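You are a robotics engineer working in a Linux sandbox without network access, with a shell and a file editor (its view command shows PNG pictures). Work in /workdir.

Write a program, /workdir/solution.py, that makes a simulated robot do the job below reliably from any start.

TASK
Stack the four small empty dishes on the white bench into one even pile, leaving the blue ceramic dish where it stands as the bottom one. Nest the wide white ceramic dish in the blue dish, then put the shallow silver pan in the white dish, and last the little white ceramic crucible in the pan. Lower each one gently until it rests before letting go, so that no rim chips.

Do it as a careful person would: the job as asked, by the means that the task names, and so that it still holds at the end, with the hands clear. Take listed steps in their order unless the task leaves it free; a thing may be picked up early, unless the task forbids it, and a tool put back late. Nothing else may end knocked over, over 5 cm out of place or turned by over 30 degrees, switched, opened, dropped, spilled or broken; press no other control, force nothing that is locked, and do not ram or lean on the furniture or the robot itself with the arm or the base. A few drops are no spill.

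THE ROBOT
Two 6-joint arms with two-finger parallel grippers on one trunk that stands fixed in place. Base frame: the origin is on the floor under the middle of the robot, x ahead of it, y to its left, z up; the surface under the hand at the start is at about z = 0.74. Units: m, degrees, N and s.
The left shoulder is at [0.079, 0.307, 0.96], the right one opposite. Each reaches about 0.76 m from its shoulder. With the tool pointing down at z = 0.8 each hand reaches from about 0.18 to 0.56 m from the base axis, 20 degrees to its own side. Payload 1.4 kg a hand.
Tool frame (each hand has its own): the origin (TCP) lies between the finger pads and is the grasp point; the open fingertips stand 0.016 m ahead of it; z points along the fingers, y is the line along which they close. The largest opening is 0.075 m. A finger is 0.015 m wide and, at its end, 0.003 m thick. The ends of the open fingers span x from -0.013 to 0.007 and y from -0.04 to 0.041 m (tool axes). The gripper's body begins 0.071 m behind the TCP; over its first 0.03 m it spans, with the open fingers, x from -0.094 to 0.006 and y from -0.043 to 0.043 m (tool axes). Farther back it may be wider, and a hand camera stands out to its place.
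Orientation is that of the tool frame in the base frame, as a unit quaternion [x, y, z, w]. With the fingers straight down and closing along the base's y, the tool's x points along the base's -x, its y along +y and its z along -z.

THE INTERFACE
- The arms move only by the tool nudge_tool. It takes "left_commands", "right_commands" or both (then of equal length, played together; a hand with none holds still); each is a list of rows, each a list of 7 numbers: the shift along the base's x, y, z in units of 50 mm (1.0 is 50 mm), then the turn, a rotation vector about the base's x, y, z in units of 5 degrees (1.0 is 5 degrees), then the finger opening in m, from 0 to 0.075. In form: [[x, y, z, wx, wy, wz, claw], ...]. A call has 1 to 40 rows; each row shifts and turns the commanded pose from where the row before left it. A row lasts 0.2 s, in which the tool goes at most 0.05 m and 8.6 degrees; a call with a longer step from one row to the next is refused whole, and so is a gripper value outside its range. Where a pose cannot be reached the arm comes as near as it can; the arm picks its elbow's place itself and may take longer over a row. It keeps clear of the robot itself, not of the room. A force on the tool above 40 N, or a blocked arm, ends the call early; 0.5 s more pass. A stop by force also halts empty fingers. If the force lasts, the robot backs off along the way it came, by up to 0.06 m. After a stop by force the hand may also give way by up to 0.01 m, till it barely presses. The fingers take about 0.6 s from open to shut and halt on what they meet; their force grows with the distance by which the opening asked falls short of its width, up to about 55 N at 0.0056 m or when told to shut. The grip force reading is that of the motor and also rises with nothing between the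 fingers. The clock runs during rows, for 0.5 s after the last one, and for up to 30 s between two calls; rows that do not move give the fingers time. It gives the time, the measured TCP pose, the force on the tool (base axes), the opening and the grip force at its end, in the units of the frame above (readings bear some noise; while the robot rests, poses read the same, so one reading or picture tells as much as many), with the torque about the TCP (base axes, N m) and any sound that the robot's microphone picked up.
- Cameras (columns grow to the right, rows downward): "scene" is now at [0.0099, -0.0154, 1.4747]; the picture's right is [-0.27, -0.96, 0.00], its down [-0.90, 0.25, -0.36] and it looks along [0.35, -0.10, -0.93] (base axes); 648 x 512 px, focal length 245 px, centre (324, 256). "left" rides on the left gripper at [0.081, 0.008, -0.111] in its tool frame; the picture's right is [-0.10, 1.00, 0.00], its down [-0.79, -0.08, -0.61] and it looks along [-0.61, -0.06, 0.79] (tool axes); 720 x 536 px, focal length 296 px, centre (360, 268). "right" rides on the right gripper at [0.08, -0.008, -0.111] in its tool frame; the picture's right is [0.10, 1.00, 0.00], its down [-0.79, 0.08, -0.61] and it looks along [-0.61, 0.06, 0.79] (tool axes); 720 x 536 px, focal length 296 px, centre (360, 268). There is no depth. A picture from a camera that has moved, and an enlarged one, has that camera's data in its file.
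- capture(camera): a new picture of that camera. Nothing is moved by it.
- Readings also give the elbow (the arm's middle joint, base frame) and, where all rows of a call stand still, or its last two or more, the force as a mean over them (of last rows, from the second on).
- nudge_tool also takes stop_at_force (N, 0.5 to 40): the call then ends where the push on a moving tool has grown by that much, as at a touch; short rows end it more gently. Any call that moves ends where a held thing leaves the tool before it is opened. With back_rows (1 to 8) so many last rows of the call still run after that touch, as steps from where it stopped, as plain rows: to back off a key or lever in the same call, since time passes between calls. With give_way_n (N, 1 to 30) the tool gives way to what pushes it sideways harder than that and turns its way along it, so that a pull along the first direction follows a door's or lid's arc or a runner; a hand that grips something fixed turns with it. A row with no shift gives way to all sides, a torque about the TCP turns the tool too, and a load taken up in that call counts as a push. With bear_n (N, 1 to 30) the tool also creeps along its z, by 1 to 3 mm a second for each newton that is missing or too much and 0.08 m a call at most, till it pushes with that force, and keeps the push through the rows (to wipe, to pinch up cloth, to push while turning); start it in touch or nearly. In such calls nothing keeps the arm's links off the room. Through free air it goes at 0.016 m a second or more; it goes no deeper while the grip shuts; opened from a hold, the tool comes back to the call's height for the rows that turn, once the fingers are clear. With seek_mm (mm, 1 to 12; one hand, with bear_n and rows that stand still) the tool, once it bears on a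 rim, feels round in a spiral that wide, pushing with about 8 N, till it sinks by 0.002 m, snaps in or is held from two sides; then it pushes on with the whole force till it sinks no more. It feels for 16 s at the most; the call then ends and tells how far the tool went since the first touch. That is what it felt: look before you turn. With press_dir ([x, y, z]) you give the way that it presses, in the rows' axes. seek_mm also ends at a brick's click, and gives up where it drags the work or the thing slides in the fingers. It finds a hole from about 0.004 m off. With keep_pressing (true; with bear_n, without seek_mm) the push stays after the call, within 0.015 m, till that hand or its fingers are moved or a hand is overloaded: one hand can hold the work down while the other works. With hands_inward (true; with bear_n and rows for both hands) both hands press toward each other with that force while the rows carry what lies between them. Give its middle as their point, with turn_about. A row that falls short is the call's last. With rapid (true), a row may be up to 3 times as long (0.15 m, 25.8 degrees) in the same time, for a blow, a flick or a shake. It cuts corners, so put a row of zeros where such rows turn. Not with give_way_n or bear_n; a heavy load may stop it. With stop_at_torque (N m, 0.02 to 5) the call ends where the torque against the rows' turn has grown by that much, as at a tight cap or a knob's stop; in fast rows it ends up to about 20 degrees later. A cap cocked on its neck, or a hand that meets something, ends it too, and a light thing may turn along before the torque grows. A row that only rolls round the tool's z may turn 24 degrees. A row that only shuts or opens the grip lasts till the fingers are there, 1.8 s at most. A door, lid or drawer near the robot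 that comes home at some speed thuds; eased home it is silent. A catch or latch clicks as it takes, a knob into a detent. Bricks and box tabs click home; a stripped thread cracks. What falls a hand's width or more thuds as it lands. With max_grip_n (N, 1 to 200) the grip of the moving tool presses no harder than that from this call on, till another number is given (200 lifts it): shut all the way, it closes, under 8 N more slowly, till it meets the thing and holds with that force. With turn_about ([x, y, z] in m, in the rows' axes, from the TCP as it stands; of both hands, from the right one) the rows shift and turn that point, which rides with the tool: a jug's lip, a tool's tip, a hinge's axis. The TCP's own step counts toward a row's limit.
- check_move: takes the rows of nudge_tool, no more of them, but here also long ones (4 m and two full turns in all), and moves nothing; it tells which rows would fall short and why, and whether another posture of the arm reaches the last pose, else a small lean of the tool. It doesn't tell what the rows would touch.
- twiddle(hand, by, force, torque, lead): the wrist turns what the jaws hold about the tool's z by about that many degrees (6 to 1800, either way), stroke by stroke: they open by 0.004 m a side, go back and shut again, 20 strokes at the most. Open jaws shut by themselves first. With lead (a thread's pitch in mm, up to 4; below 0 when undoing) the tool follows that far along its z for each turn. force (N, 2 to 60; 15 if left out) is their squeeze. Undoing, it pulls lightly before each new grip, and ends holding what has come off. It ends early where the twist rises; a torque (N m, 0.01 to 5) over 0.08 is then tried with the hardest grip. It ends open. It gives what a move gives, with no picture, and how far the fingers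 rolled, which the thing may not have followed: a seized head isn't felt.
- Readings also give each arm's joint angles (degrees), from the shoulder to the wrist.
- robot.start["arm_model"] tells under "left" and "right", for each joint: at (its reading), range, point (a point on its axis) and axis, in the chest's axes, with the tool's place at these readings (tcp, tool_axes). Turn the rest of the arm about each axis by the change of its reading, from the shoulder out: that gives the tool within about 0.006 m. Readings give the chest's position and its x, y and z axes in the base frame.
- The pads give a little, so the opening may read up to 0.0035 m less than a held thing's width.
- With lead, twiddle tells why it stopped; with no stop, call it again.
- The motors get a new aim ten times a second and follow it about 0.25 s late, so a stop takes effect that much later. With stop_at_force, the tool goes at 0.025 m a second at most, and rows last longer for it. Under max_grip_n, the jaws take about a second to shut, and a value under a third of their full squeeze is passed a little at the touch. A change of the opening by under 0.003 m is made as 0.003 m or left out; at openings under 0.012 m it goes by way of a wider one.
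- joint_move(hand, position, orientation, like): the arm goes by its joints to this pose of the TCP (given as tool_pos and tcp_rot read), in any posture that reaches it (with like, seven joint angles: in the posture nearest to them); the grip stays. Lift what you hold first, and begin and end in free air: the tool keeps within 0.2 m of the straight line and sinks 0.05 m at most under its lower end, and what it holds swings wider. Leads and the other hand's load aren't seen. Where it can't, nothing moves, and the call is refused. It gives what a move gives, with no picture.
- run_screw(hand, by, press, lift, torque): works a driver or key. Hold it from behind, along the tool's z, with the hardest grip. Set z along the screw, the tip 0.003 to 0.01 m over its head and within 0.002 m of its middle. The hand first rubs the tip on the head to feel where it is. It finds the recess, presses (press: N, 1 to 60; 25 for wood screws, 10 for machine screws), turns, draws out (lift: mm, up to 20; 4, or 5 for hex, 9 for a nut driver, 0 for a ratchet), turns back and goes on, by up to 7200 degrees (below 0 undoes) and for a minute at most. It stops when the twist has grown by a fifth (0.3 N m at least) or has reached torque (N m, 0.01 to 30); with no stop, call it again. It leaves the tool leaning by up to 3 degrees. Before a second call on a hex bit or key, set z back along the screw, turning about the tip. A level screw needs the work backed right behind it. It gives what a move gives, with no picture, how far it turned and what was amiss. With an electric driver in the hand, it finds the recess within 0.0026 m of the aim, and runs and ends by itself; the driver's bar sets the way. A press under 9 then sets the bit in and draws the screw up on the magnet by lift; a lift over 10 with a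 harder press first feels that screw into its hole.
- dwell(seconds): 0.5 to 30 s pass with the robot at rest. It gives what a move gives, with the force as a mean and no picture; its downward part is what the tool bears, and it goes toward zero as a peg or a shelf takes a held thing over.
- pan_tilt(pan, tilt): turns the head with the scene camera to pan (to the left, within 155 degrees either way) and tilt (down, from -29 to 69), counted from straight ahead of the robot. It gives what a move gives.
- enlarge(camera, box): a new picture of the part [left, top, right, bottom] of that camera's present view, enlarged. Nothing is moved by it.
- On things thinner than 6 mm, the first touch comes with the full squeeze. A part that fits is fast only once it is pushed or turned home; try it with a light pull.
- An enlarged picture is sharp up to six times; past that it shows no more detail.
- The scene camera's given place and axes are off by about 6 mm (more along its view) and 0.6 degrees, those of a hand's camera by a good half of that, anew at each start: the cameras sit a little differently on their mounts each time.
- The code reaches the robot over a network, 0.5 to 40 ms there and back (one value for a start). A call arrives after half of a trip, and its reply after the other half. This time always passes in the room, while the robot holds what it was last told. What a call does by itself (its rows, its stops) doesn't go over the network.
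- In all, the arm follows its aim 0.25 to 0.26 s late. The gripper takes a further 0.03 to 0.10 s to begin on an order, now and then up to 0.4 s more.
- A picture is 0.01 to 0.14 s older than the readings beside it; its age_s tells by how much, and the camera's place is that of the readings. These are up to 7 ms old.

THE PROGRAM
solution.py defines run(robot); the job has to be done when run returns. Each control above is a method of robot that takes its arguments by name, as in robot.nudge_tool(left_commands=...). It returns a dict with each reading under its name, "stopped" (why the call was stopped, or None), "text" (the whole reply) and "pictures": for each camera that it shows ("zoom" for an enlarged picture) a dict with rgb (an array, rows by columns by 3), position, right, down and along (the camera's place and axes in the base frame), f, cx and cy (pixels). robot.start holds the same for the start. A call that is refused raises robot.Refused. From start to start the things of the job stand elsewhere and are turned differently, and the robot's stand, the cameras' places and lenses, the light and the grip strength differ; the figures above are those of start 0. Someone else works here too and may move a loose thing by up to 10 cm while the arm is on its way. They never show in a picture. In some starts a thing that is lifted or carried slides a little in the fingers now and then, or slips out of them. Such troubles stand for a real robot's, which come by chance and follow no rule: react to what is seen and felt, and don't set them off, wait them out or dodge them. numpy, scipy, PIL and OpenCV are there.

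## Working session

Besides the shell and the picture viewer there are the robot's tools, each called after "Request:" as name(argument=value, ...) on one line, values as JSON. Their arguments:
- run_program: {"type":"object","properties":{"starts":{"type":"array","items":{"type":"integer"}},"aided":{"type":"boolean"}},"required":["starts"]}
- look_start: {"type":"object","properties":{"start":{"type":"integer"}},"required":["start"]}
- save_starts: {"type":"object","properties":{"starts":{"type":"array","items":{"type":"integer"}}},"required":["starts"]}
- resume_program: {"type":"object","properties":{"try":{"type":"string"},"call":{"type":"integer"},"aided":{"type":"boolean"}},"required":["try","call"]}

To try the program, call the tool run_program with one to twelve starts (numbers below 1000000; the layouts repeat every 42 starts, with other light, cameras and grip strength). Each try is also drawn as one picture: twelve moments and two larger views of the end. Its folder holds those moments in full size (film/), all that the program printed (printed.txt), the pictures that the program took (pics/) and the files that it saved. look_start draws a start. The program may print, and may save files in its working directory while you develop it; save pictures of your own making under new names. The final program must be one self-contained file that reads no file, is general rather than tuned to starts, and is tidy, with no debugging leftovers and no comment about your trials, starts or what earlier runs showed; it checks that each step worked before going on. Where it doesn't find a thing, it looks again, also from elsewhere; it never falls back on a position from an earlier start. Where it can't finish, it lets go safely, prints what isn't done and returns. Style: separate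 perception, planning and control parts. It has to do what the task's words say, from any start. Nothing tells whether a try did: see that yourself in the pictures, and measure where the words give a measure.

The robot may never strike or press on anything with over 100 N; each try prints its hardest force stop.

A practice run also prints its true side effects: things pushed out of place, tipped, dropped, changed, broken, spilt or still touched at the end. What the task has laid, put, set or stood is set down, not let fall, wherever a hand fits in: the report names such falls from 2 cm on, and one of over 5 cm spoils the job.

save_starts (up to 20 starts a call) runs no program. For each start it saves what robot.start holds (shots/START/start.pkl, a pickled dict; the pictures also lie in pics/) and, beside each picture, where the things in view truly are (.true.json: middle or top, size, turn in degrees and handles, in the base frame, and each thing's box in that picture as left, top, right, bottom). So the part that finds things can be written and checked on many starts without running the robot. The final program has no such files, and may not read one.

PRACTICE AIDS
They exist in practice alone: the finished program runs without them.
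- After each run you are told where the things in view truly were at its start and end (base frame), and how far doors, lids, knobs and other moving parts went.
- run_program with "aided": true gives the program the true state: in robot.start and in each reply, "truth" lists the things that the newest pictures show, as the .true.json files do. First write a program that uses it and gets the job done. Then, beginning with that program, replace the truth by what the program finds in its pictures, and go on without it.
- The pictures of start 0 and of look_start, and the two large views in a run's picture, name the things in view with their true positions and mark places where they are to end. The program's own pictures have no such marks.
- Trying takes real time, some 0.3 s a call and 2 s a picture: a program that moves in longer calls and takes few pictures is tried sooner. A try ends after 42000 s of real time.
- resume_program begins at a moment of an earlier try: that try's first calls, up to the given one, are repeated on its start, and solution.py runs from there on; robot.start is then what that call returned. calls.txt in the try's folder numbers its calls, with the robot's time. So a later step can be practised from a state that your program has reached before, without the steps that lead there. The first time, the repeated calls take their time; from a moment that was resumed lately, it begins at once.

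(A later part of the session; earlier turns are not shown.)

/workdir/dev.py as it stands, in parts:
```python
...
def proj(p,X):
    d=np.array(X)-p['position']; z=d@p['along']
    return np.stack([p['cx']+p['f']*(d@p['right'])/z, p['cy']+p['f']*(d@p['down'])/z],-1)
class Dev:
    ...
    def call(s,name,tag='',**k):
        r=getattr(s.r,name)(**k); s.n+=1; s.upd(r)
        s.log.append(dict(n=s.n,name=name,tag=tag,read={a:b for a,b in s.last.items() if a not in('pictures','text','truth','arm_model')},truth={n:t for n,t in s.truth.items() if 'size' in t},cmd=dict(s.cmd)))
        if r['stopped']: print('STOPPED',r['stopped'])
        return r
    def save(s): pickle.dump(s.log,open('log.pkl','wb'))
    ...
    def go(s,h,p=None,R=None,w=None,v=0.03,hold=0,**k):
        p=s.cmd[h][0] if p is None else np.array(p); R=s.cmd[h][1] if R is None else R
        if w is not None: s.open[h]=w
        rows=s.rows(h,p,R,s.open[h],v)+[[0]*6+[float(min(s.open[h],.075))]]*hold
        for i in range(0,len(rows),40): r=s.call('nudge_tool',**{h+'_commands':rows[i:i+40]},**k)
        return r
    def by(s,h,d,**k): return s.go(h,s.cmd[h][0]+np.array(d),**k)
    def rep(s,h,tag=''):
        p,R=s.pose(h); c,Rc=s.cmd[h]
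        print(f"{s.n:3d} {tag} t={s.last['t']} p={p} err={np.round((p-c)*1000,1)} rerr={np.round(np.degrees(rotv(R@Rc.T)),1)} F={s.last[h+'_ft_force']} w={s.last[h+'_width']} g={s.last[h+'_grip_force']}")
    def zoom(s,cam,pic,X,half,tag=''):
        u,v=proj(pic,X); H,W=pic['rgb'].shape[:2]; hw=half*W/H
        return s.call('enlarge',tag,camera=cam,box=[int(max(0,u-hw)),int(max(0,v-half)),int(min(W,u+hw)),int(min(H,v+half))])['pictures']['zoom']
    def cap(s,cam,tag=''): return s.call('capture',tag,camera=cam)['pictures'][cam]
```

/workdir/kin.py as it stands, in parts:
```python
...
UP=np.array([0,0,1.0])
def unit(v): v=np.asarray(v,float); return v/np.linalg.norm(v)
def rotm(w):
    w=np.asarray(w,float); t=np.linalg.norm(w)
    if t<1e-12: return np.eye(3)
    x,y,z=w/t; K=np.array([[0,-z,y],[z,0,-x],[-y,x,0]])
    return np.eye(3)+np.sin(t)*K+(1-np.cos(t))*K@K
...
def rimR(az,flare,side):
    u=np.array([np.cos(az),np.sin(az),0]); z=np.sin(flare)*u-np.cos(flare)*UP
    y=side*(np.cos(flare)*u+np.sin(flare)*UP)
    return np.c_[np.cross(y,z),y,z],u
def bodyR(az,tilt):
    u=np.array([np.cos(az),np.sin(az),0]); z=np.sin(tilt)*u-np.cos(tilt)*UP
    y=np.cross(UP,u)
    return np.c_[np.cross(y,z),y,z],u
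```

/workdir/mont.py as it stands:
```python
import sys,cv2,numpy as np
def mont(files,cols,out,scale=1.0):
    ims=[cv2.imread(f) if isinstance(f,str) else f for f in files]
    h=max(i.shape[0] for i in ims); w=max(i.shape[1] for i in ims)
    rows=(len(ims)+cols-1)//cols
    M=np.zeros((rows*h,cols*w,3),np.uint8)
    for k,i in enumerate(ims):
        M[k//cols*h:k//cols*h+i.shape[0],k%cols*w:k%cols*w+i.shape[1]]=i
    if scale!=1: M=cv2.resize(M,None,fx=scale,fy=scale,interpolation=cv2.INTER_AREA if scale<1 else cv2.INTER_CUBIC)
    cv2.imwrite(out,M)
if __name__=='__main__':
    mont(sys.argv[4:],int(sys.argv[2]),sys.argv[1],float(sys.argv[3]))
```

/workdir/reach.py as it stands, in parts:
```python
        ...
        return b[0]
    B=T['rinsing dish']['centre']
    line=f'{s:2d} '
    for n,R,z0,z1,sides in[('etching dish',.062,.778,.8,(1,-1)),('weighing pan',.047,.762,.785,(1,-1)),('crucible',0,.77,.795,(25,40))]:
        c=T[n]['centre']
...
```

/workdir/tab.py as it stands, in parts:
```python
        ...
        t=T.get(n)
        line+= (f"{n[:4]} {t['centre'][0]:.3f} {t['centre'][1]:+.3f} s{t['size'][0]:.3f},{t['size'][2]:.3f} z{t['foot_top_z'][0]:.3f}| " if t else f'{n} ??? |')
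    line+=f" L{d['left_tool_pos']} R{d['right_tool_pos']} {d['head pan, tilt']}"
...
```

View /workdir/v/b.png

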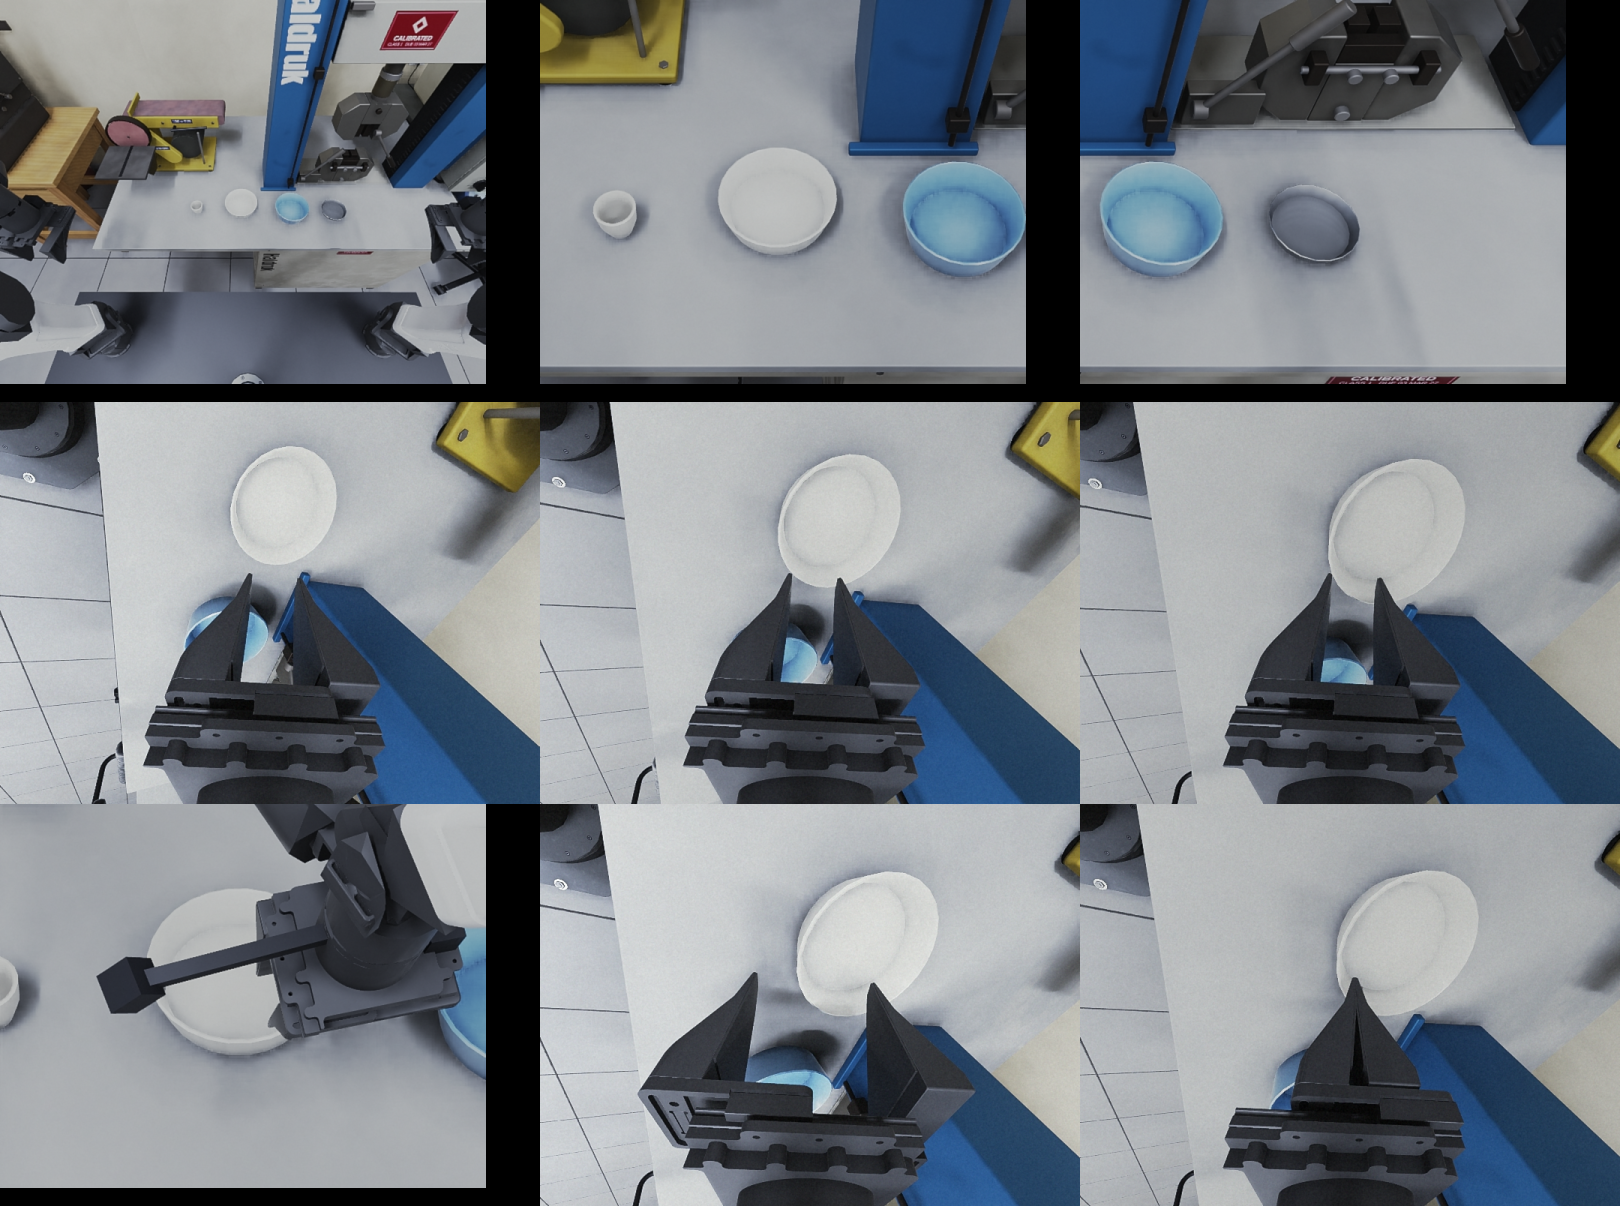

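```bash
cd /workdir; cat > io_.py <<'E'
import cv2,json,numpy as np
def load(f):
    f=f.replace('.png','').replace('.json','')
    p={k:(np.array(v) if isinstance(v,list) else v) for k,v in json.load(open(f+'.json')).items()}
    p['rgb']=cv2.imread(f+'.png')[:,:,::-1].copy()
    return p
E
cat > prof.py <<'E'
from io_ import *; from dev import *
from scipy.optimize import minimize
from scipy.ndimage import map_coordinates as mc
from mont import mont
def samp(G,uv): return mc(G,[uv[...,1]-.5,uv[...,0]-.5],order=1)
def ring(c,r,th): 
    r=np.asarray(r)[...,None]
    return np.array(c)+r*np.stack([np.cos(th),np.sin(th),0*th],-1)
out=[]
for f,c,R in[('001',[.486,-.155,.781],.06),('002',[.402,.08,.771],.06),('003',[.375,-.393,.755],.045),('004',[.465,.193,.78],.021)]:
    p=load(f'runs/005_start0/pics/{f}_zoom'); g=p['rgb'].astype(np.float32).mean(2)
    th=np.linspace(0,2*np.pi,360,endpoint=False)
    G=cv2.GaussianBlur(g,(0,0),2)-cv2.GaussianBlur(g,(0,0),5); G=np.clip(G,-3,3)
    best=max((samp(G,proj(p,ring(np.array(c)+[a,b,0],np.full(360,R-.0018),th))).mean(),a,b) for a in np.arange(-.02,.02,.0005) for b in np.arange(-.02,.02,.0005))
    c=np.array(c)+[best[1],best[2],0]
    x=minimize(lambda x:-samp(G,proj(p,ring(c+[x[0]/1e3,x[1]/1e3,0],np.full(360,R-.0018+x[2]/1e3),th))).mean(),[0,0,0],method='Powell').x
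    print(best,x); c=c+[x[0]/1e3,x[1]/1e3,0]
    th=np.linspace(0,2*np.pi,1440,endpoint=False); r=R+np.arange(-80,60)*0.0001
    I=samp(cv2.GaussianBlur(g,(0,0),.7),proj(p,ring(c,r[:,None]+0*th,th[None]+0*r[:,None])))
    I=np.clip((I-cv2.GaussianBlur(I,(0,0),30))*6+128,0,255).astype(np.uint8)
    I=cv2.cvtColor(I,cv2.COLOR_GRAY2BGR); I[80,::6]=(0,0,255); I[50,::6]=(0,255,0)
    out.append(I)
mont(out,1,'v/a.png')
E
python3 prof.py
```

```text
(np.float32(2.9910576), np.float64(-0.004499999999999987), np.float64(-0.003999999999999986)) [-0.1316  0.0026  0.0001]
(np.float32(3.0), np.float64(-0.004499999999999987), np.float64(-0.003999999999999986)) [-0.6074  0.      0.    ]
(np.float32(2.0156345), np.float64(-0.005999999999999988), np.float64(-0.006499999999999988)) [0.9678 1.2231 1.3296]
(np.float32(3.0), np.float64(-0.0034999999999999858), np.float64(-0.004499999999999987)) [-0.6074 -0.6074  0.    ]
```

View /workdir/v/a.png

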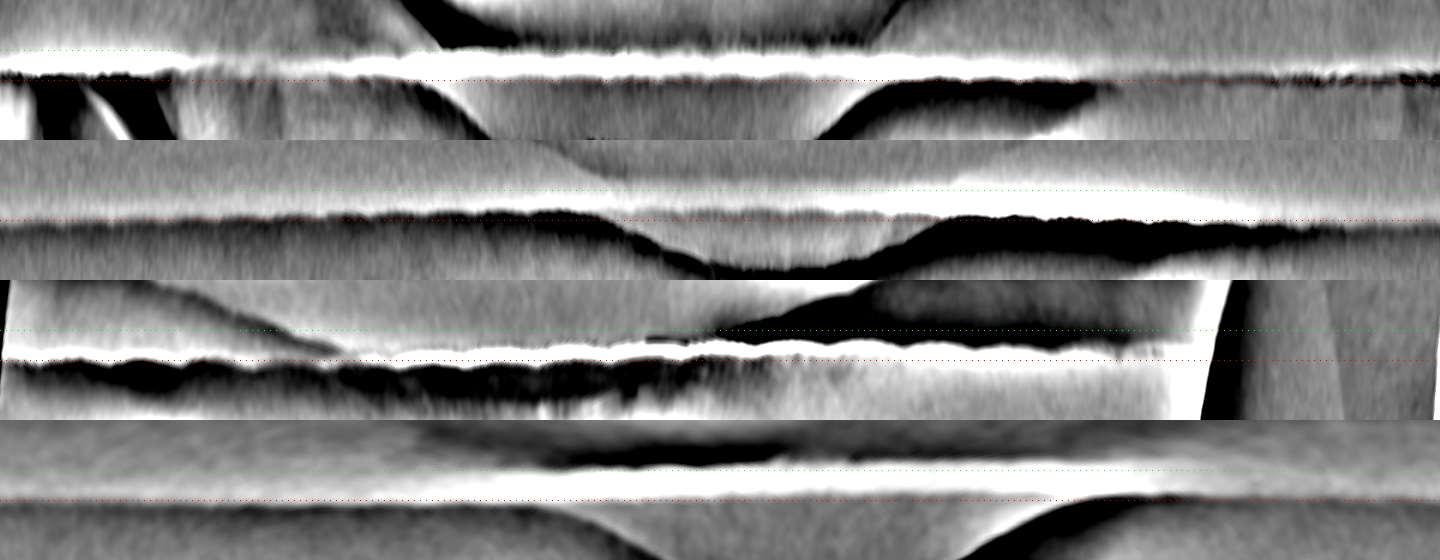

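```bash
cd /workdir; sed -i 's/r=getattr(s.r,name)(\*\*k); s.n+=1; s.upd(r)/r=getattr(s.r,name)(**k); s.n+=1; s.upd(r); pics={c:dict(p) for c,p in r.get("pictures",{}).items()}/; s/s.log.append(dict(n=s.n,/s.log.append(dict(pics=pics,n=s.n,/' dev.py
cat > solution.py <<'E'
import sys; sys.path.insert(0,'/workdir')
from dev import *
def run(robot):
    D=Dev(robot)
    R0,_=bodyR(0,0)
    park={'left':[0.2,0.45,1.0],'right':[0.2,-0.45,1.0]}
    for h in park: D.go(h,park[h],R0,w=0.03)
    D.call('pan_tilt',pan=0,tilt=55)
    sc=D.cap('scene','scene')
    for y in(0.35,0,-0.35): D.zoom('scene',sc,[0.5,y,0.76],70,'survey')
    if abs(D.truth['rinsing dish']['centre'][1]+.165)<.001:
        h='right'; P=np.array([0.4,-0.05,0.95]); v=unit(sc['position']-P)
        z=unit(np.cross([0,1,0],v)); z*=np.sign(z[0])
        R=np.c_[np.cross(v,z),v,z]
        D.go(h,[0.3,-0.2,0.95],R,w=0.0); D.go(h,P,R); D.rep(h); D.zoom('scene',sc,P-z*.03,42,'side')
        R=np.c_[-v,np.cross(z,-v),z]
        D.go(h,P,R,w=0.02); D.rep(h); D.zoom('scene',sc,P-z*.03,42,'back')
        D.go(h,[0.3,-0.2,0.95]); D.go(h,park[h],R0)
    for n,Rr in[('etching dish',.058),('rinsing dish',.058),('weighing pan',.044),('crucible',0)]:
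        W=np.array(D.truth[n]['centre']); W[2]=D.truth[n]['foot_top_z'][1]
        h='left' if W[1]>0.03 else 'right'; sh=np.array([.06,.3 if h=='left' else -.3])
        az=np.arctan2(W[1]-sh[1],W[0]-sh[0]); side=1 if h=='right' else -1
        R,u=rimR(az-side*np.radians(10),np.radians(18),side) if Rr else bodyR(az,np.radians(30))
        g=W-u*Rr
        D.go(h,[0.3,sh[1],0.93],R,w=0.02 if Rr else 0.06)
        for dz in(0.09,0.03):
            D.go(h,g+[0,0,dz],R); p=D.cap(h,n); D.zoom(h,p,W-[0,0,.01],140,n)
        D.by(h,[0,0,0.07]); D.go(h,[0.3,sh[1],0.93]); D.go(h,park[h],R0)
    D.save()
E
```

```text
(no output)
```

Request:
run_program(starts=[21,1,2,5], aided=true)

```text
start 21: the program crashed; ended at 21 s after 28 calls; force stops 0; side effects: none; picture: runs/007_start21/film.png
truly, at the start (base frame, m): etching dish middle [0.494, 0.019, 0.755], turned 123.0 degrees; rinsing dish middle [0.469, -0.165, 0.76], turned -33.0 degrees; weighing pan middle [0.472, -0.324, 0.748], turned 133.0 degrees; crucible middle [0.473, 0.18, 0.76], turned -20.0 degrees; lower grip lever middle [0.592, -0.281, 0.872], turned to 0.0 degrees (shut 0.0, open 55.0); sanding disc middle [0.635, 0.395, 0.965], turned to 0.0 degrees (shut 0.0, open 360.0); upper left grip jaw middle [0.638, -0.364, 0.995], slid to 0.0 (shut 0.0, open 0.003); upper right grip jaw middle [0.638, -0.395, 0.995], slid to 0.0 (shut 0.0, open 0.003); upper grip lever middle [0.592, -0.478, 0.922], turned to 0.0 degrees (shut 0.0, open 55.0); crosshead middle [0.642, -0.385, 1.219], slid to -0.0 (shut 0.0, open 0.28); belt tension lever middle [0.692, 0.205, 0.944], turned to -0.0 degrees (shut 0.0, open 40.0)
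truly, at the end (base frame, m): etching dish middle [0.494, 0.019, 0.755], turned 123.0 degrees; rinsing dish middle [0.469, -0.165, 0.76], turned -33.0 degrees; weighing pan middle [0.472, -0.324, 0.748], turned 133.0 degrees; crucible middle [0.473, 0.18, 0.76], turned -20.0 degrees; lower grip lever middle [0.592, -0.281, 0.872], turned to 0.0 degrees (shut 0.0, open 55.0); upper grip lever middle [0.592, -0.478, 0.922], turned to 0.0 degrees (shut 0.0, open 55.0); upper left grip jaw middle [0.638, -0.364, 0.995], slid to 0.0 (shut 0.0, open 0.003); upper right grip jaw middle [0.638, -0.395, 0.995], slid to 0.0 (shut 0.0, open 0.003); lower left grip jaw middle [0.638, -0.364, 0.859], slid to 0.0 (shut 0.0, open 0.003); lower right grip jaw middle [0.638, -0.395, 0.859], slid to 0.0 (shut 0.0, open 0.003); sanding disc middle [0.635, 0.395, 0.965], turned to 0.0 degrees (shut 0.0, open 360.0); crosshead middle [0.642, -0.385, 1.219], slid to -0.0 (shut 0.0, open 0.28)
truly, parts that move: lower grip lever turns from 0 (shut) to 55 (open) degrees: 0 at the start, 0 to 0 on the way, 0 at the end; sanding disc turns from 0 (shut) to 360 (open) degrees: 0 at the start, 0 to 0 on the way, 0 at the end; upper left grip jaw slides from 0 (shut) to 3 (open) mm: 0 at the start, 0 to 0 on the way, 0 at the end; upper right grip jaw slides from 0 (shut) to 3 (open) mm: 0 at the start, 0 to 0 on the way, 0 at the end; upper grip lever turns from 0 (shut) to 55 (open) degrees: 0 at the start, 0 to 0 on the way, 0 at the end; crosshead slides from 0 (shut) to 280 (open) mm: -0 at the start, -0 to -0 on the way, -0 at the end; belt tension lever turns from 0 (shut) to 40 (open) degrees: -0 at the start, -0 to -0 on the way, -0 at the end; lower left grip jaw slides from 0 (shut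) to 3 (open) mm: 0 at the start, 0 to 0 on the way, 0 at the end
  9  t=8.0 p=[ 0.2414 -0.3463  0.9789] err=[-158.6 -296.3   28.9] rerr=[-52.5  56.7  27.7] F=[1.1, -3.0, 2.1] w=0.0 g=40.9
 11  t=9.3 p=[ 0.2418 -0.3461  0.9793] err=[-158.2 -296.1   29.3] rerr=[41.5 79.  25.1] F=[1.0, -0.7, 1.8] w=0.0201 g=0.1
Traceback (most recent call last):
  File "solution.py", line 27, in run
    D.go(h,g+[0,0,dz],R); p=D.cap(h,n); D.zoom(h,p,W-[0,0,.01],140,n)
                                        ~~~~~~^^^^^^^^^^^^^^^^^^^^^^^
  File "/workdir/dev.py", line 41, in zoom
    return s.call('enlarge',tag,camera=cam,box=[int(max(0,u-hw)),int(max(0,v-half)),int(min(W,u+hw)),int(min(H,v+half))])['pictures']['zoom']
           ~~~~~~^^^^^^^^^^^^^^^^^^^^^^^^^^^^^^^^^^^^^^^^^^^^^^^^^^^^^^^^^^^^^^^^^^^^^^^^^^^^^^^^^^^^^^^^^^^^^^^^^^^^^^^^
  File "/workdir/dev.py", line 18, in call
    r=getattr(s.r,name)(**k); s.n+=1; s.upd(r); pics={c:dict(p) for c,p in r.get("pictures",{}).items()}
Refused: -458 is not a number from 0 to 536

start 1: the program ran to its end; ended at 52 s after 47 calls; force stops 0; side effects: none; picture: runs/007_start1/film.png
truly, at the start (base frame, m): etching dish middle [0.551, 0.149, 0.755], turned -72.0 degrees; rinsing dish middle [0.56, -0.059, 0.76], turned -72.0 degrees; weighing pan middle [0.483, -0.267, 0.748], turned -141.0 degrees; crucible middle [0.411, 0.229, 0.76], turned 118.0 degrees; upper grip lever middle [0.642, -0.228, 0.922], turned to 0.0 degrees (shut 0.0, open 55.0); upper right grip jaw middle [0.688, -0.145, 0.995], slid to 0.0 (shut 0.0, open 0.003); upper left grip jaw middle [0.688, -0.114, 0.995], slid to 0.0 (shut 0.0, open 0.003); lower grip lever middle [0.642, -0.031, 0.872], turned to 0.0 degrees (shut 0.0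, open 55.0); lower right grip jaw middle [0.688, -0.145, 0.859], slid to 0.0 (shut 0.0, open 0.003); lower left grip jaw middle [0.688, -0.114, 0.859], slid to 0.0 (shut 0.0, open 0.003); crosshead up button middle [0.562, -0.543, 1.04], slid to -0.0 (shut 0.0, open 0.004); crosshead middle [0.692, -0.135, 1.219], slid to -0.0 (shut 0.0, open 0.28); test speed dial middle [0.558, -0.556, 0.852], turned to 120.0 degrees (shut 0.0, open 240.0)
truly, at the end (base frame, m): etching dish middle [0.551, 0.149, 0.755], turned -72.0 degrees; rinsing dish middle [0.56, -0.059, 0.76], turned -72.0 degrees; weighing pan middle [0.473, -0.363, 0.748], turned -143.0 degrees; crucible middle [0.411, 0.229, 0.76], turned 118.0 degrees; crosshead up button middle [0.562, -0.543, 1.04], slid to -0.0 (shut 0.0, open 0.004); tensile test button middle [0.562, -0.543, 0.945], slid to -0.0 (shut 0.0, open 0.004); test speed dial middle [0.558, -0.556, 0.852], turned to 120.0 degrees (shut 0.0, open 240.0); tensile tester main switch middle [0.557, -0.63, 0.848], turned to 0.0 degrees (shut 0.0, open 90.0)
truly, parts that move: upper grip lever turns from 0 (shut) to 55 (open) degrees: 0 at the start, 0 to 0 on the way, 0 at the end; upper right grip jaw slides from 0 (shut) to 3 (open) mm: 0 at the start, 0 to 0 on the way, 0 at the end; upper left grip jaw slides from 0 (shut) to 3 (open) mm: 0 at the start, 0 to 0 on the way, 0 at the end; lower grip lever turns from 0 (shut) to 55 (open) degrees: 0 at the start, 0 to 0 on the way, 0 at the end; lower right grip jaw slides from 0 (shut) to 3 (open) mm: 0 at the start, 0 to 0 on the way, 0 at the end; lower left grip jaw slides from 0 (shut) to 3 (open) mm: 0 at the start, 0 to 0 on the way, 0 at the end; crosshead up button slides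 from 0 (shut) to 4 (open) mm: -0 at the start, -0 to -0 on the way, -0 at the end; crosshead slides from 0 (shut) to 280 (open) mm: -0 at the start, -0 to -0 on the way, -0 at the end

start 2: the program ran to its end; ended at 55 s after 47 calls; force stops 0; side effects: none; picture: runs/007_start2/film.png
truly, at the start (base frame, m): etching dish middle [0.578, 0.11, 0.755], turned -131.0 degrees; rinsing dish middle [0.527, -0.07, 0.76], turned -138.0 degrees; weighing pan middle [0.511, -0.269, 0.748], turned 180.0 degrees; crucible middle [0.615, 0.252, 0.76], turned -129.0 degrees; lower grip lever middle [0.692, -0.181, 0.872], turned to 0.0 degrees (shut 0.0, open 55.0)
truly, at the end (base frame, m): etching dish middle [0.578, 0.11, 0.755], turned -131.0 degrees; rinsing dish middle [0.527, -0.07, 0.76], turned -138.0 degrees; weighing pan middle [0.511, -0.269, 0.748], turned 180.0 degrees; crucible middle [0.615, 0.252, 0.76], turned -129.0 degrees
truly, parts that move: lower grip lever turns from 0 (shut) to 55 (open) degrees: 0 at the start, 0 to 0 on the way, 0 at the end; belt tension lever turns from 0 (shut) to 40 (open) degrees: -0 at the start, -0 to -0 on the way, -0 at the end; sanding disc turns from 0 (shut) to 360 (open) degrees: 0 at the start, 0 to 0 on the way, 0 at the end; lower left grip jaw slides from 0 (shut) to 3 (open) mm: 0 at the start, 0 to 0 on the way, 0 at the end; belt sander power switch turns from 0 (shut) to 24 (open) degrees: -0 at the start, -0 to -0 on the way, -0 at the end; upper grip lever turns from 0 (shut) to 55 (open) degrees: 0 at the start, 0 to 0 on the way, 0 at the end; upper right grip jaw slides from 0 (shut) to 3 (open) mm: 0 at the start, 0 to 0 on the way, 0 at the end; upper left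 grip jaw slides from 0 (shut) to 3 (open) mm: 0 at the start, 0 to 0 on the way, 0 at the end

start 5: the program ran to its end; ended at 52 s after 47 calls; force stops 0; side effects: none; picture: runs/007_start5/film.png
truly, at the start (base frame, m): etching dish middle [0.574, 0.094, 0.755], turned 172.0 degrees; rinsing dish middle [0.483, -0.101, 0.76], turned 27.0 degrees; weighing pan middle [0.559, -0.324, 0.748], turned -130.0 degrees; crucible middle [0.446, 0.24, 0.76], turned 62.0 degrees; lower grip lever middle [0.692, -0.281, 0.872], turned to 0.0 degrees (shut 0.0, open 55.0)
truly, at the end (base frame, m): etching dish middle [0.574, 0.094, 0.755], turned 172.0 degrees; rinsing dish middle [0.483, -0.101, 0.76], turned 27.0 degrees; weighing pan middle [0.637, -0.376, 0.748], turned -128.0 degrees; crucible middle [0.446, 0.24, 0.76], turned 62.0 degrees
truly, parts that move: lower grip lever turns from 0 (shut) to 55 (open) degrees: 0 at the start, 0 to 0 on the way, 0 at the end; sanding disc turns from 0 (shut) to 360 (open) degrees: 0 at the start, 0 to 0 on the way, 0 at the end; belt tension lever turns from 0 (shut) to 40 (open) degrees: -0 at the start, -0 to -0 on the way, -0 at the end; belt sander power switch turns from 0 (shut) to 24 (open) degrees: -0 at the start, -0 to -0 on the way, -0 at the end; upper grip lever turns from 0 (shut) to 55 (open) degrees: 0 at the start, 0 to 0 on the way, 0 at the end; upper left grip jaw slides from 0 (shut) to 3 (open) mm: 0 at the start, 0 to 0 on the way, 0 at the end; lower left grip jaw slides from 0 (shut) to 3 (open) mm: 0 at the start, 0 to 0 on the way, 0 at the end; upper right grip jaw slides from 0 (shut) to 3 (open) mm: 0 at the start, 0 to 0 on the way, 0 at the end
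```

```bash
cd /workdir; cat > show.py <<'E'
import pickle,sys,cv2,numpy as np
from mont import mont
ims=[]
for r in sys.argv[1:]:
    L=pickle.load(open(f'runs/{r}/log.pkl','rb'))
    z=[e['pics']['zoom']['rgb'][:,:,::-1] for e in L if 'zoom' in e['pics'] and e['tag']!='survey']
    ims+=z[1::2]
mont(ims,4,'v/a.png',0.6)
E
python3 show.py 007_start1 007_start2 007_start5
```

```text
(no output)
```

View /workdir/v/a.png

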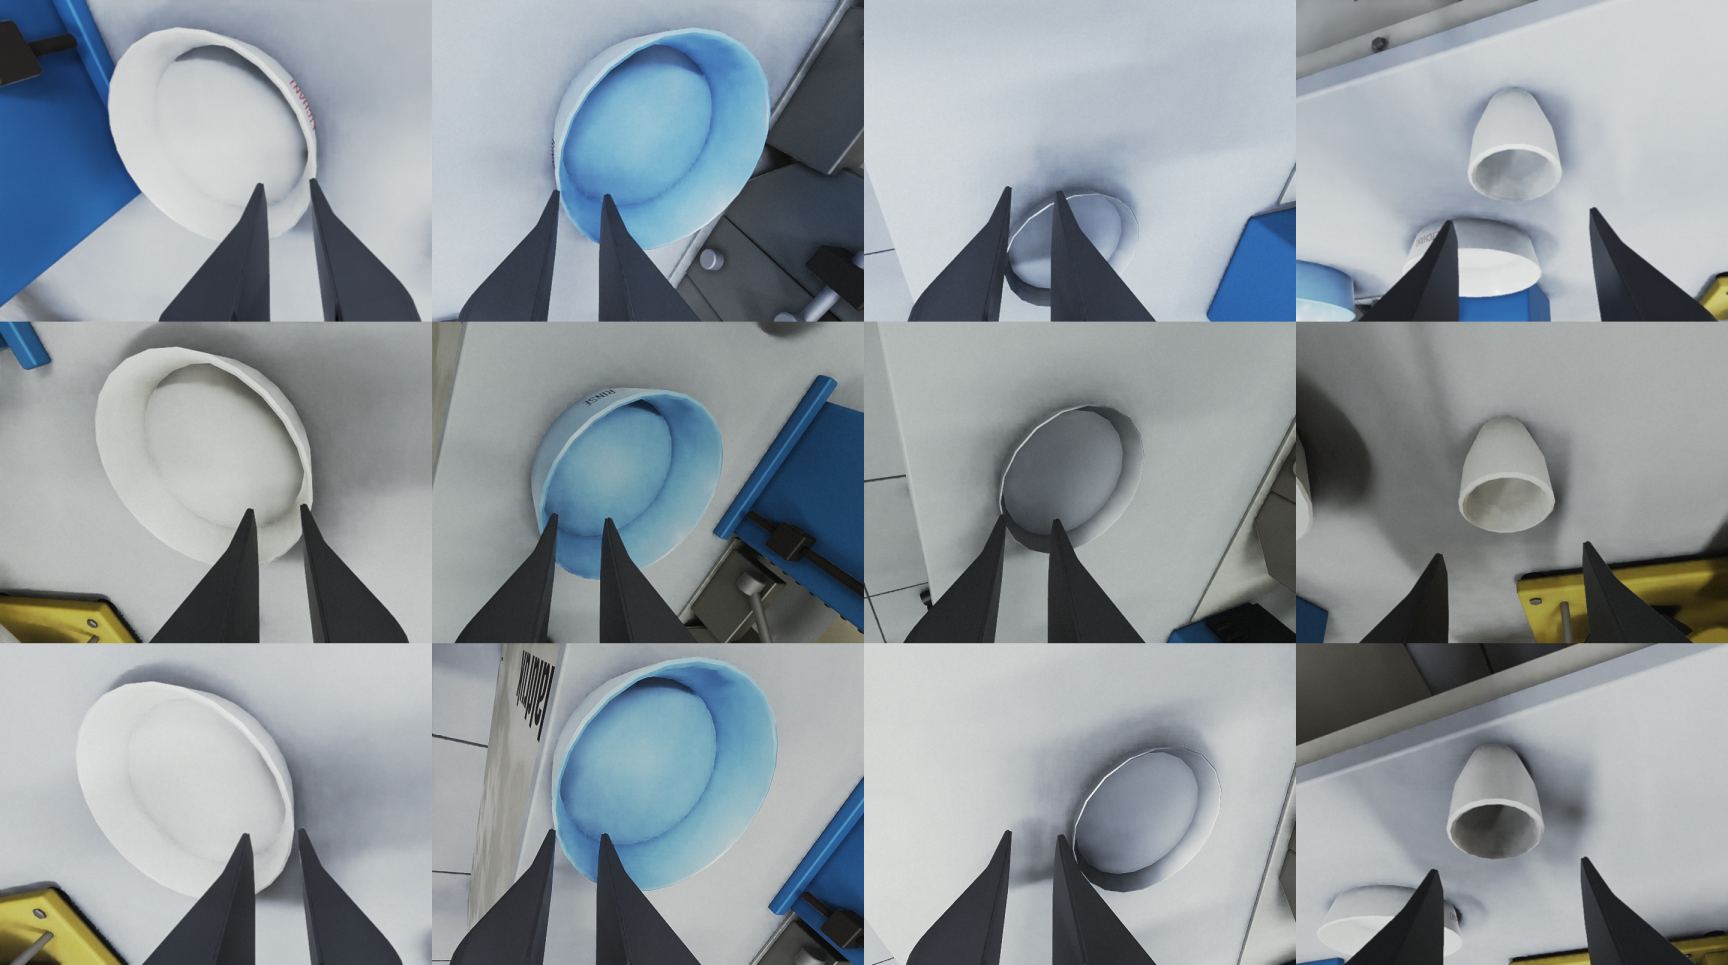

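```bash
cd /workdir; cat > per.py <<'E'
import numpy as np, cv2
from dataclasses import dataclass, field, replace
from scipy import ndimage
from kin import UP, unit, rotm, rotv

def across(axis):
    """Two unit vectors at right angles to axis and to each other."""
    a = unit(np.cross([0.0, 1.0, 0.0] if abs(axis[1]) < 0.9 else [1.0, 0.0, 0.0], axis))
    return a, np.cross(axis, a)

BRIGHT = (1/3, 1/3, 1/3)
@dataclass(frozen=True)
class Edge:
    radius: float
    depth: float
    tint: tuple      # colour weights; the edge is brighter on its inner side in this mix
    signed: bool
    weight: float
    part: str

@dataclass(frozen=True)
class Shape:
    name: str
    radius: float
    height: float
    wall: float
    foot: float
    floor: float
    floor_depth: float
    edges: tuple

def make(name, radius, height, wall, foot, floor, floor_depth, outer, inner, w):
    return Shape(name, radius, height, wall, foot, floor, floor_depth, (
        Edge(radius, 0, outer, True, w[0], 'rim'),
        Edge(radius - wall, 0, inner, True, w[1], 'rim'),
        Edge(floor, floor_depth, BRIGHT, False, w[2], 'floor'),
        Edge(foot, height, BRIGHT, False, w[3], 'foot')))
DARK=(-1/3,-1/3,-1/3)
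BLUE = make('blue dish', .0598, .041, .0024, .050, .0475, .038, (-.3, .3, .7), (-.7, -.3, 0), (1, .6, .4, .4))
WHITE = make('white dish', .0598, .031, .0024, .050, .048, .028, (.6, .4, 0), DARK, (1, .6, .4, .4))
PAN = make('pan', .0447, .015, .001, .041, .040, .014, BRIGHT, DARK, (1, 1, .7, .3))
CRUCIBLE = make('crucible', .0209, .040, .003, .0125, .011, .036, (.6, .4, 0), DARK, (1, 1, 0, .4))

@dataclass(frozen=True)
class Dish:
    shape: Shape
    centre: np.ndarray
    axis: np.ndarray = field(default_factory=lambda: UP)
    score: float = 0.0

    def hides(self, eye, points, margin=0.0):
        """Which points this dish hides from eye."""
        s = self.shape
        ray = points - eye
        e_depth = (self.centre - eye) @ self.axis
        rate = -(ray @ self.axis)
        rate = np.where(np.abs(rate) < 1e-9, 1e-9, rate)
        depth = np.linspace(0, s.height, 8)
        t = (depth[:, None] - e_depth) / rate
        hit = eye + t[..., None] * ray - (self.centre - depth[:, None] * self.axis)[:, None]
        off = np.linalg.norm(hit, axis=-1)
        outer = s.radius + (s.foot - s.radius) * depth[:, None] / s.height
        before = (t > 0) & (t < 0.995)
        within = before & (off < outer + margin)
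        through = before[0] & (off[0] < s.radius - s.wall - margin) & (within == before).all(0) & ~before[-1]
        return within.any(0) & ~through

class View:
    def __init__(self, picture):
        self.rgb = picture['rgb'].astype(np.float32)
        self.eye = np.array(picture['position'], float)
        u, _, v = np.linalg.svd(np.array([picture[k] for k in ('right', 'down', 'along')], float))
        self.axes = u @ v
        self.f = picture['f']
        self.middle = np.array([picture['cx'], picture['cy']]) - 0.5
        self.blocked = np.zeros(self.rgb.shape[:2], bool)
        self._smooth = {}

    def project(self, points):
        local = (points - self.eye) @ self.axes.T
        return self.middle + self.f * local[..., :2] / np.maximum(local[..., 2:], 1e-3)

    def scale(self, point):
        return self.f / max((point - self.eye) @ self.axes[2], 0.02)

    def clear(self, uv):
        h, w = self.blocked.shape
        u, v = np.rint(uv[..., 0]).astype(int), np.rint(uv[..., 1]).astype(int)
        inside = (u >= 3) & (u < w - 3) & (v >= 3) & (v < h - 3)
        return inside & ~self.blocked[np.clip(v, 0, h - 1), np.clip(u, 0, w - 1)]

    def slopes(self, tint, blur):
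        key = (tint, round(blur, 1))
        if key not in self._smooth:
            g = cv2.GaussianBlur(self.rgb @ np.float32(tint), (0, 0), key[1])
            self._smooth[key] = np.dstack([cv2.Sobel(g, -1, 1, 0), cv2.Sobel(g, -1, 0, 1)]) * (key[1] * 2.5 / 8)
        return self._smooth[key]

    def contrast(self, edge, uv, outward, blur):
        """Height of the step, in grey levels, across the edge at these pixels."""
        flat = uv.reshape(-1, uv.shape[-2], 2).astype(np.float32)
        slope = cv2.remap(self.slopes(edge.tint, blur), flat, None, cv2.INTER_LINEAR).reshape(uv.shape)
        step = -(slope * outward).sum(-1)
        return step if edge.signed else np.abs(step)

def outline(view, dish, edge, others, count):
    a, b = across(dish.axis)
    turn = np.arange(count) * 2 * np.pi / count
    radial = np.cos(turn)[:, None] * a + np.sin(turn)[:, None] * b
    points = dish.centre - edge.depth * dish.axis + edge.radius * radial
    uv = view.project(points)
    along = view.project(points + 1e-4 * np.cross(dish.axis, radial)) - uv
    normal = along[:, ::-1] * [1, -1] / np.maximum(np.linalg.norm(along, axis=1, keepdims=True), 1e-12)
    normal *= np.sign(((view.project(points + 1e-4 * radial) - uv) * normal).sum(1))[:, None]
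    seen = np.ones(count, bool)
    if edge.part == 'floor':
        seen &= ~dish.hides(view.eye, points - 0.002 * radial + 0.001 * dish.axis, 0.001)
    elif edge.part == 'foot':
        seen &= ~dish.hides(view.eye, points + 0.0025 * radial, 0.001)
    for other in others:
        seen &= ~other.hides(view.eye, points, 0.001)
    return points, uv, normal, seen

def squash(step, knee=6.0):
    return step / (np.abs(step) + knee)

def agreement(view, dish, others=()):
    total = weight = 0.0
    for edge in dish.shape.edges:
        _, uv, normal, seen = outline(view, dish, edge, others, 120)
        seen &= view.clear(uv)
        near = uv + np.array([-1.0, 0, 1.0])[:, None, None] * normal
        step = ndimage.uniform_filter1d(view.contrast(edge, near, normal, 1.0), 3, axis=1, mode='wrap').max(0)
        total += edge.weight * squash(np.maximum(step, 0))[seen].sum()
        weight += edge.weight * seen.sum()
    return total / (weight + 15)

def refine(view, dish, others=(), lean=0.1, reaches=(3, 3, 2, 2, 1.2, 1.2, 0.7, 0.7, 0.4, 0.4)):
    expected = dish.axis
    for reach in reaches:
        scale = view.scale(dish.centre)
        spread = max(reach * 1e-3 * scale, 1.0)
        shifts = np.linspace(-2.5, 2.5, 25) * spread
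        a, b = across(dish.axis)
        rows, misses, weights = [], [], []
        for edge in dish.shape.edges:
            if not edge.weight: continue
            points, uv, normal, seen = outline(view, dish, edge, others, 120)
            band = uv + shifts[:, None, None] * normal
            step = view.contrast(edge, band, normal, 1.0 if spread < 3 else 1.5) * view.clear(band)
            step = np.maximum(ndimage.uniform_filter1d(step, 3, axis=1, mode='wrap'), 0)
            peak = np.zeros_like(step, bool)
            peak[1:-1] = (step[1:-1] > step[:-2]) & (step[1:-1] >= step[2:])
            merit = peak * squash(step, 10) ** 2 * np.exp(-0.5 * (shifts[:, None] / spread) ** 2)
            k = np.clip(merit.argmax(0), 1, len(shifts) - 2); i = np.arange(len(k))
            lo, mid, hi = step[k - 1, i], step[k, i], step[k + 1, i]
            fine = np.clip(0.5 * (hi - lo) / np.maximum(2 * mid - lo - hi, 1e-6), -0.5, 0.5)
            arm = points - dish.centre
            moves = [np.broadcast_to(e, arm.shape) for e in np.eye(3)] + [np.cross(a, arm), np.cross(b, arm)]
            rows.append(np.stack([((view.project(points + 1e-5 * m) - uv) * normal).sum(1) / 1e-5 for m in moves], 1))
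            misses.append(shifts[k] + fine * (shifts[1] - shifts[0]))
            weights.append(edge.weight * np.sqrt(merit[k, i]) * (seen & view.clear(uv)))
        J, miss, weight = np.vstack(rows), np.concatenate(misses), np.concatenate(weights)
        back = np.cross(dish.axis, expected)
        prior = np.array([1 / .02, 1 / .02, 1 / .02, 1 / lean, 1 / lean]) ** 2
        pull = prior * [0, 0, 0, back @ a, back @ b]
        move = np.zeros(5)
        for _ in range(4):
            w = weight / (1 + ((miss - J @ move) / (0.6 * spread)) ** 2) / spread ** 2 * 0.3
            move = np.linalg.solve(J.T @ (w[:, None] * J) + np.diag(prior), J.T @ (w * miss) + pull)
        dish = replace(dish, centre=dish.centre + move[:3], axis=rotm(move[3] * a + move[4] * b) @ dish.axis)
    return replace(dish, score=agreement(view, dish, others))

def candidates(view, guess, span, others=(), rise=0.012, keep=6):
    """Places near the guess where the dish's outline lies on edges of the picture."""
    step = 0.0015
    a, b = across(guess.axis)
    grid = np.arange(-span, span + step / 2, step)
    blur = float(np.clip(0.0009 * view.scale(guess.centre), 1.0, 3.0))
    sight = unit(guess.centre - view.eye); sight = sight / abs(sight @ guess.axis)
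    lifts = np.arange(-rise, rise + 1e-6, 0.004)
    centres = guess.centre + lifts[:, None, None, None] * sight + grid[:, None, None] * a + grid[:, None] * b
    total = np.zeros(centres.shape[:3], np.float32)
    local = ((centres - view.eye) @ view.axes.T).astype(np.float32)
    for edge in guess.shape.edges:
        if not edge.weight: continue
        points, _, normal, seen = outline(view, guess, edge, others, 36)
        for point, n in zip(points[seen], normal[seen]):
            p = local + ((point - guess.centre) @ view.axes.T).astype(np.float32)
            uv = view.middle + view.f * p[..., :2] / np.maximum(p[..., 2:], 1e-3)
            total += edge.weight * squash(view.contrast(edge, uv, n, blur)) * view.clear(uv)
    tops = np.argwhere(total == ndimage.maximum_filter(total, (3, 5, 5)))
    tops = sorted(map(tuple, tops), key=lambda t: -total[t])[:keep]
    return [replace(guess, centre=centres[t]) for t in tops]

def locate(view, guess, span, others=(), lean=0.1, rise=0.012):
    fits = [refine(view, c, others, lean) for c in candidates(view, guess, span, others, rise)]
    return max(fits, key=lambda d: d.score)

def draw(view, dishes, img=None):
    img = view.rgb.astype(np.uint8)[:, :, ::-1].copy() if img is None else img
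    img[view.blocked] = img[view.blocked] // 2 + np.uint8([0, 40, 60])
    for d in dishes:
        for e, col in zip(d.shape.edges, [(0, 0, 255), (0, 160, 0), (255, 0, 255), (0, 140, 255)]):
            _, uv, _, seen = outline(view, d, e, [o for o in dishes if o is not d], 72)
            for p in uv[seen & view.clear(uv)]:
                cv2.circle(img, tuple(np.rint(p * 16).astype(int)), 18, col, -1, cv2.LINE_AA, 4)
    return img
E
cat > t1.py <<'E'
import pickle,sys,time
from per import *; from mont import mont
from kin import *
np.set_printoptions(precision=1,suppress=True,linewidth=200)
SH={'etching dish':WHITE,'rinsing dish':BLUE,'weighing pan':PAN,'crucible':CRUCIBLE}
ims=[]; fits=[]
for r in sys.argv[1:]:
    L=pickle.load(open(f'runs/{r}/log.pkl','rb'))
    for e in L:
        if 'zoom' in e['pics'] and e['tag'] in SH:
            v=View(e['pics']['zoom']); t=e['truth'][e['tag']]
            g=v.rgb.mean(2); v.blocked=ndimage.binary_dilation(ndimage.binary_opening(g<0.45*np.percentile(g,75),iterations=2),iterations=5)
            c=np.array(t['centre']); c[2]=t['foot_top_z'][1]
            t0=time.time(); d=locate(v,Dish(SH[e['tag']],c),0.03)
            h=min(('left','right'),key=lambda h:np.linalg.norm(v.eye-e['read'][h+'_tool_pos'])); P=np.array(e['read'][h+'_tool_pos'])
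            w=np.cross(d.axis,UP); cc=P+rotm(w)@(d.centre-P)
            print(r,e['tag'],h,f'{d.score:.2f}',(d.centre-c)*1000,np.degrees(w),'corr',(cc-c)*1000,f'{time.time()-t0:.1f}s')
            ims.append(draw(v,[d])); fits.append((e['pics']['zoom'],v.blocked,d))
mont(ims[1::2],4,'v/a.png',0.66)
pickle.dump(fits,open('fits.pkl','wb'))
E
python3 t1.py 007_start1 007_start2 007_start5
```

```text
007_start1 etching dish left 0.52 [ 1.6 -4.6 -5.7] [-0.4  0.7  0. ] corr [ 0.3 -5.2 -6.4] 0.3s
007_start1 etching dish left 0.48 [ 1.4 -5.1 -5.5] [-0.4  0.4  0. ] corr [ 1.1 -5.3 -5.8] 0.2s
007_start1 rinsing dish right 0.64 [4.5 5.8 1. ] [ 0.5  2.9 -0. ] corr [-0.2  6.6 -1.7] 0.2s
007_start1 rinsing dish right 0.59 [2.2 6.3 1. ] [ 0.6  3.1 -0. ] corr [ 0.2  6.7 -1.7] 0.2s
007_start1 weighing pan right 0.62 [ 4.1 -3.3 -0.6] [ 2.2  1.5 -0. ] corr [ 1.8  0.2 -2.1] 0.2s
007_start1 weighing pan right 0.59 [ 3.1 -2.3  0.1] [ 3.5  1.7 -0. ] corr [ 1.9  0.  -4.9] 0.2s
007_start1 crucible left 0.60 [ 4.9 -0.4 -5.2] [-0.4  0.9  0. ] corr [ 3.4 -1.1 -5.3] 0.2s
007_start1 crucible left 0.60 [ 3.2 -0.1 -4.1] [-0.4  0.2  0. ] corr [ 3.1 -0.4 -4.1] 0.2s
007_start2 etching dish left 0.58 [ 0.3 -9.5  3.7] [ 1.5  0.7 -0. ] corr [-0.9 -7.1  2.5] 0.2s
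007_start2 etching dish left 0.55 [-0.5 -8.2  3.6] [ 1.3  0.7 -0. ] corr [-0.9 -7.4  2.6] 0.2s
007_start2 rinsing dish right 0.66 [ -2.5 -13.8 -15. ] [ 1.3 -4.3  0. ] corr [  5.4 -11.5 -10.6] 0.2s
007_start2 rinsing dish right 0.57 [  2.5 -13.4 -15.7] [ 1.4 -3.9  0. ] corr [  5.8 -12.2 -11.7] 0.3s
007_start2 weighing pan right 0.60 [ -4.8  -4.1 -13.4] [-0.3 -4.6  0. ] corr [ 3.5 -4.6 -9.2] 0.2s
007_start2 weighing pan right 0.61 [ -0.5  -5.7 -14.4] [ 0.  -3.9  0. ] corr [  2.8  -5.6 -11.3] 0.2s
007_start2 crucible left 0.64 [-0.4 -2.9  2.9] [ 0.5  0.  -0. ] corr [-0.5 -2.1  2.9] 0.2s
007_start2 crucible left 0.65 [-1.5 -2.7  2.8] [ 0.3  0.7 -0. ] corr [-2.  -2.5  2.9] 0.2s
007_start5 etching dish left 0.56 [ 9.7 -5.6  8.9] [ 0.5  2.4 -0. ] corr [ 6.1 -4.9  6.1] 0.2s
007_start5 etching dish left 0.47 [ 8.6 -5.3  9.1] [ 0.3  2.7 -0. ] corr [ 7.1 -5.1  6. ] 0.3s
007_start5 rinsing dish right 0.63 [ 2.2 10.2  4.7] [ 0.6  3.5 -0. ] corr [-3.2 11.   1.5] 0.2s
007_start5 rinsing dish right 0.57 [-1.5 10.9  4.4] [ 0.4  4.2 -0. ] corr [-3.9 11.1  0.9] 0.2s
007_start5 weighing pan right 0.60 [0.7 0.  3.1] [ 2.7  2.5 -0. ] corr [-3.4  4.4  1. ] 0.2s
007_start5 weighing pan right 0.63 [-13.3  13.5   3.9] [ 3.7  3.3 -0. ] corr [-15.4  15.8  -1.9] 0.2s
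007_start5 crucible left 0.69 [ 0.1 -7.   5.1] [ 0.2  1.3 -0. ] corr [-1.9 -6.8  5.1] 0.2s
007_start5 crucible left 0.60 [-1.2 -7.5  4.3] [ 0.5  3.2 -0. ] corr [-3.  -7.2  4.5] 0.2s
```

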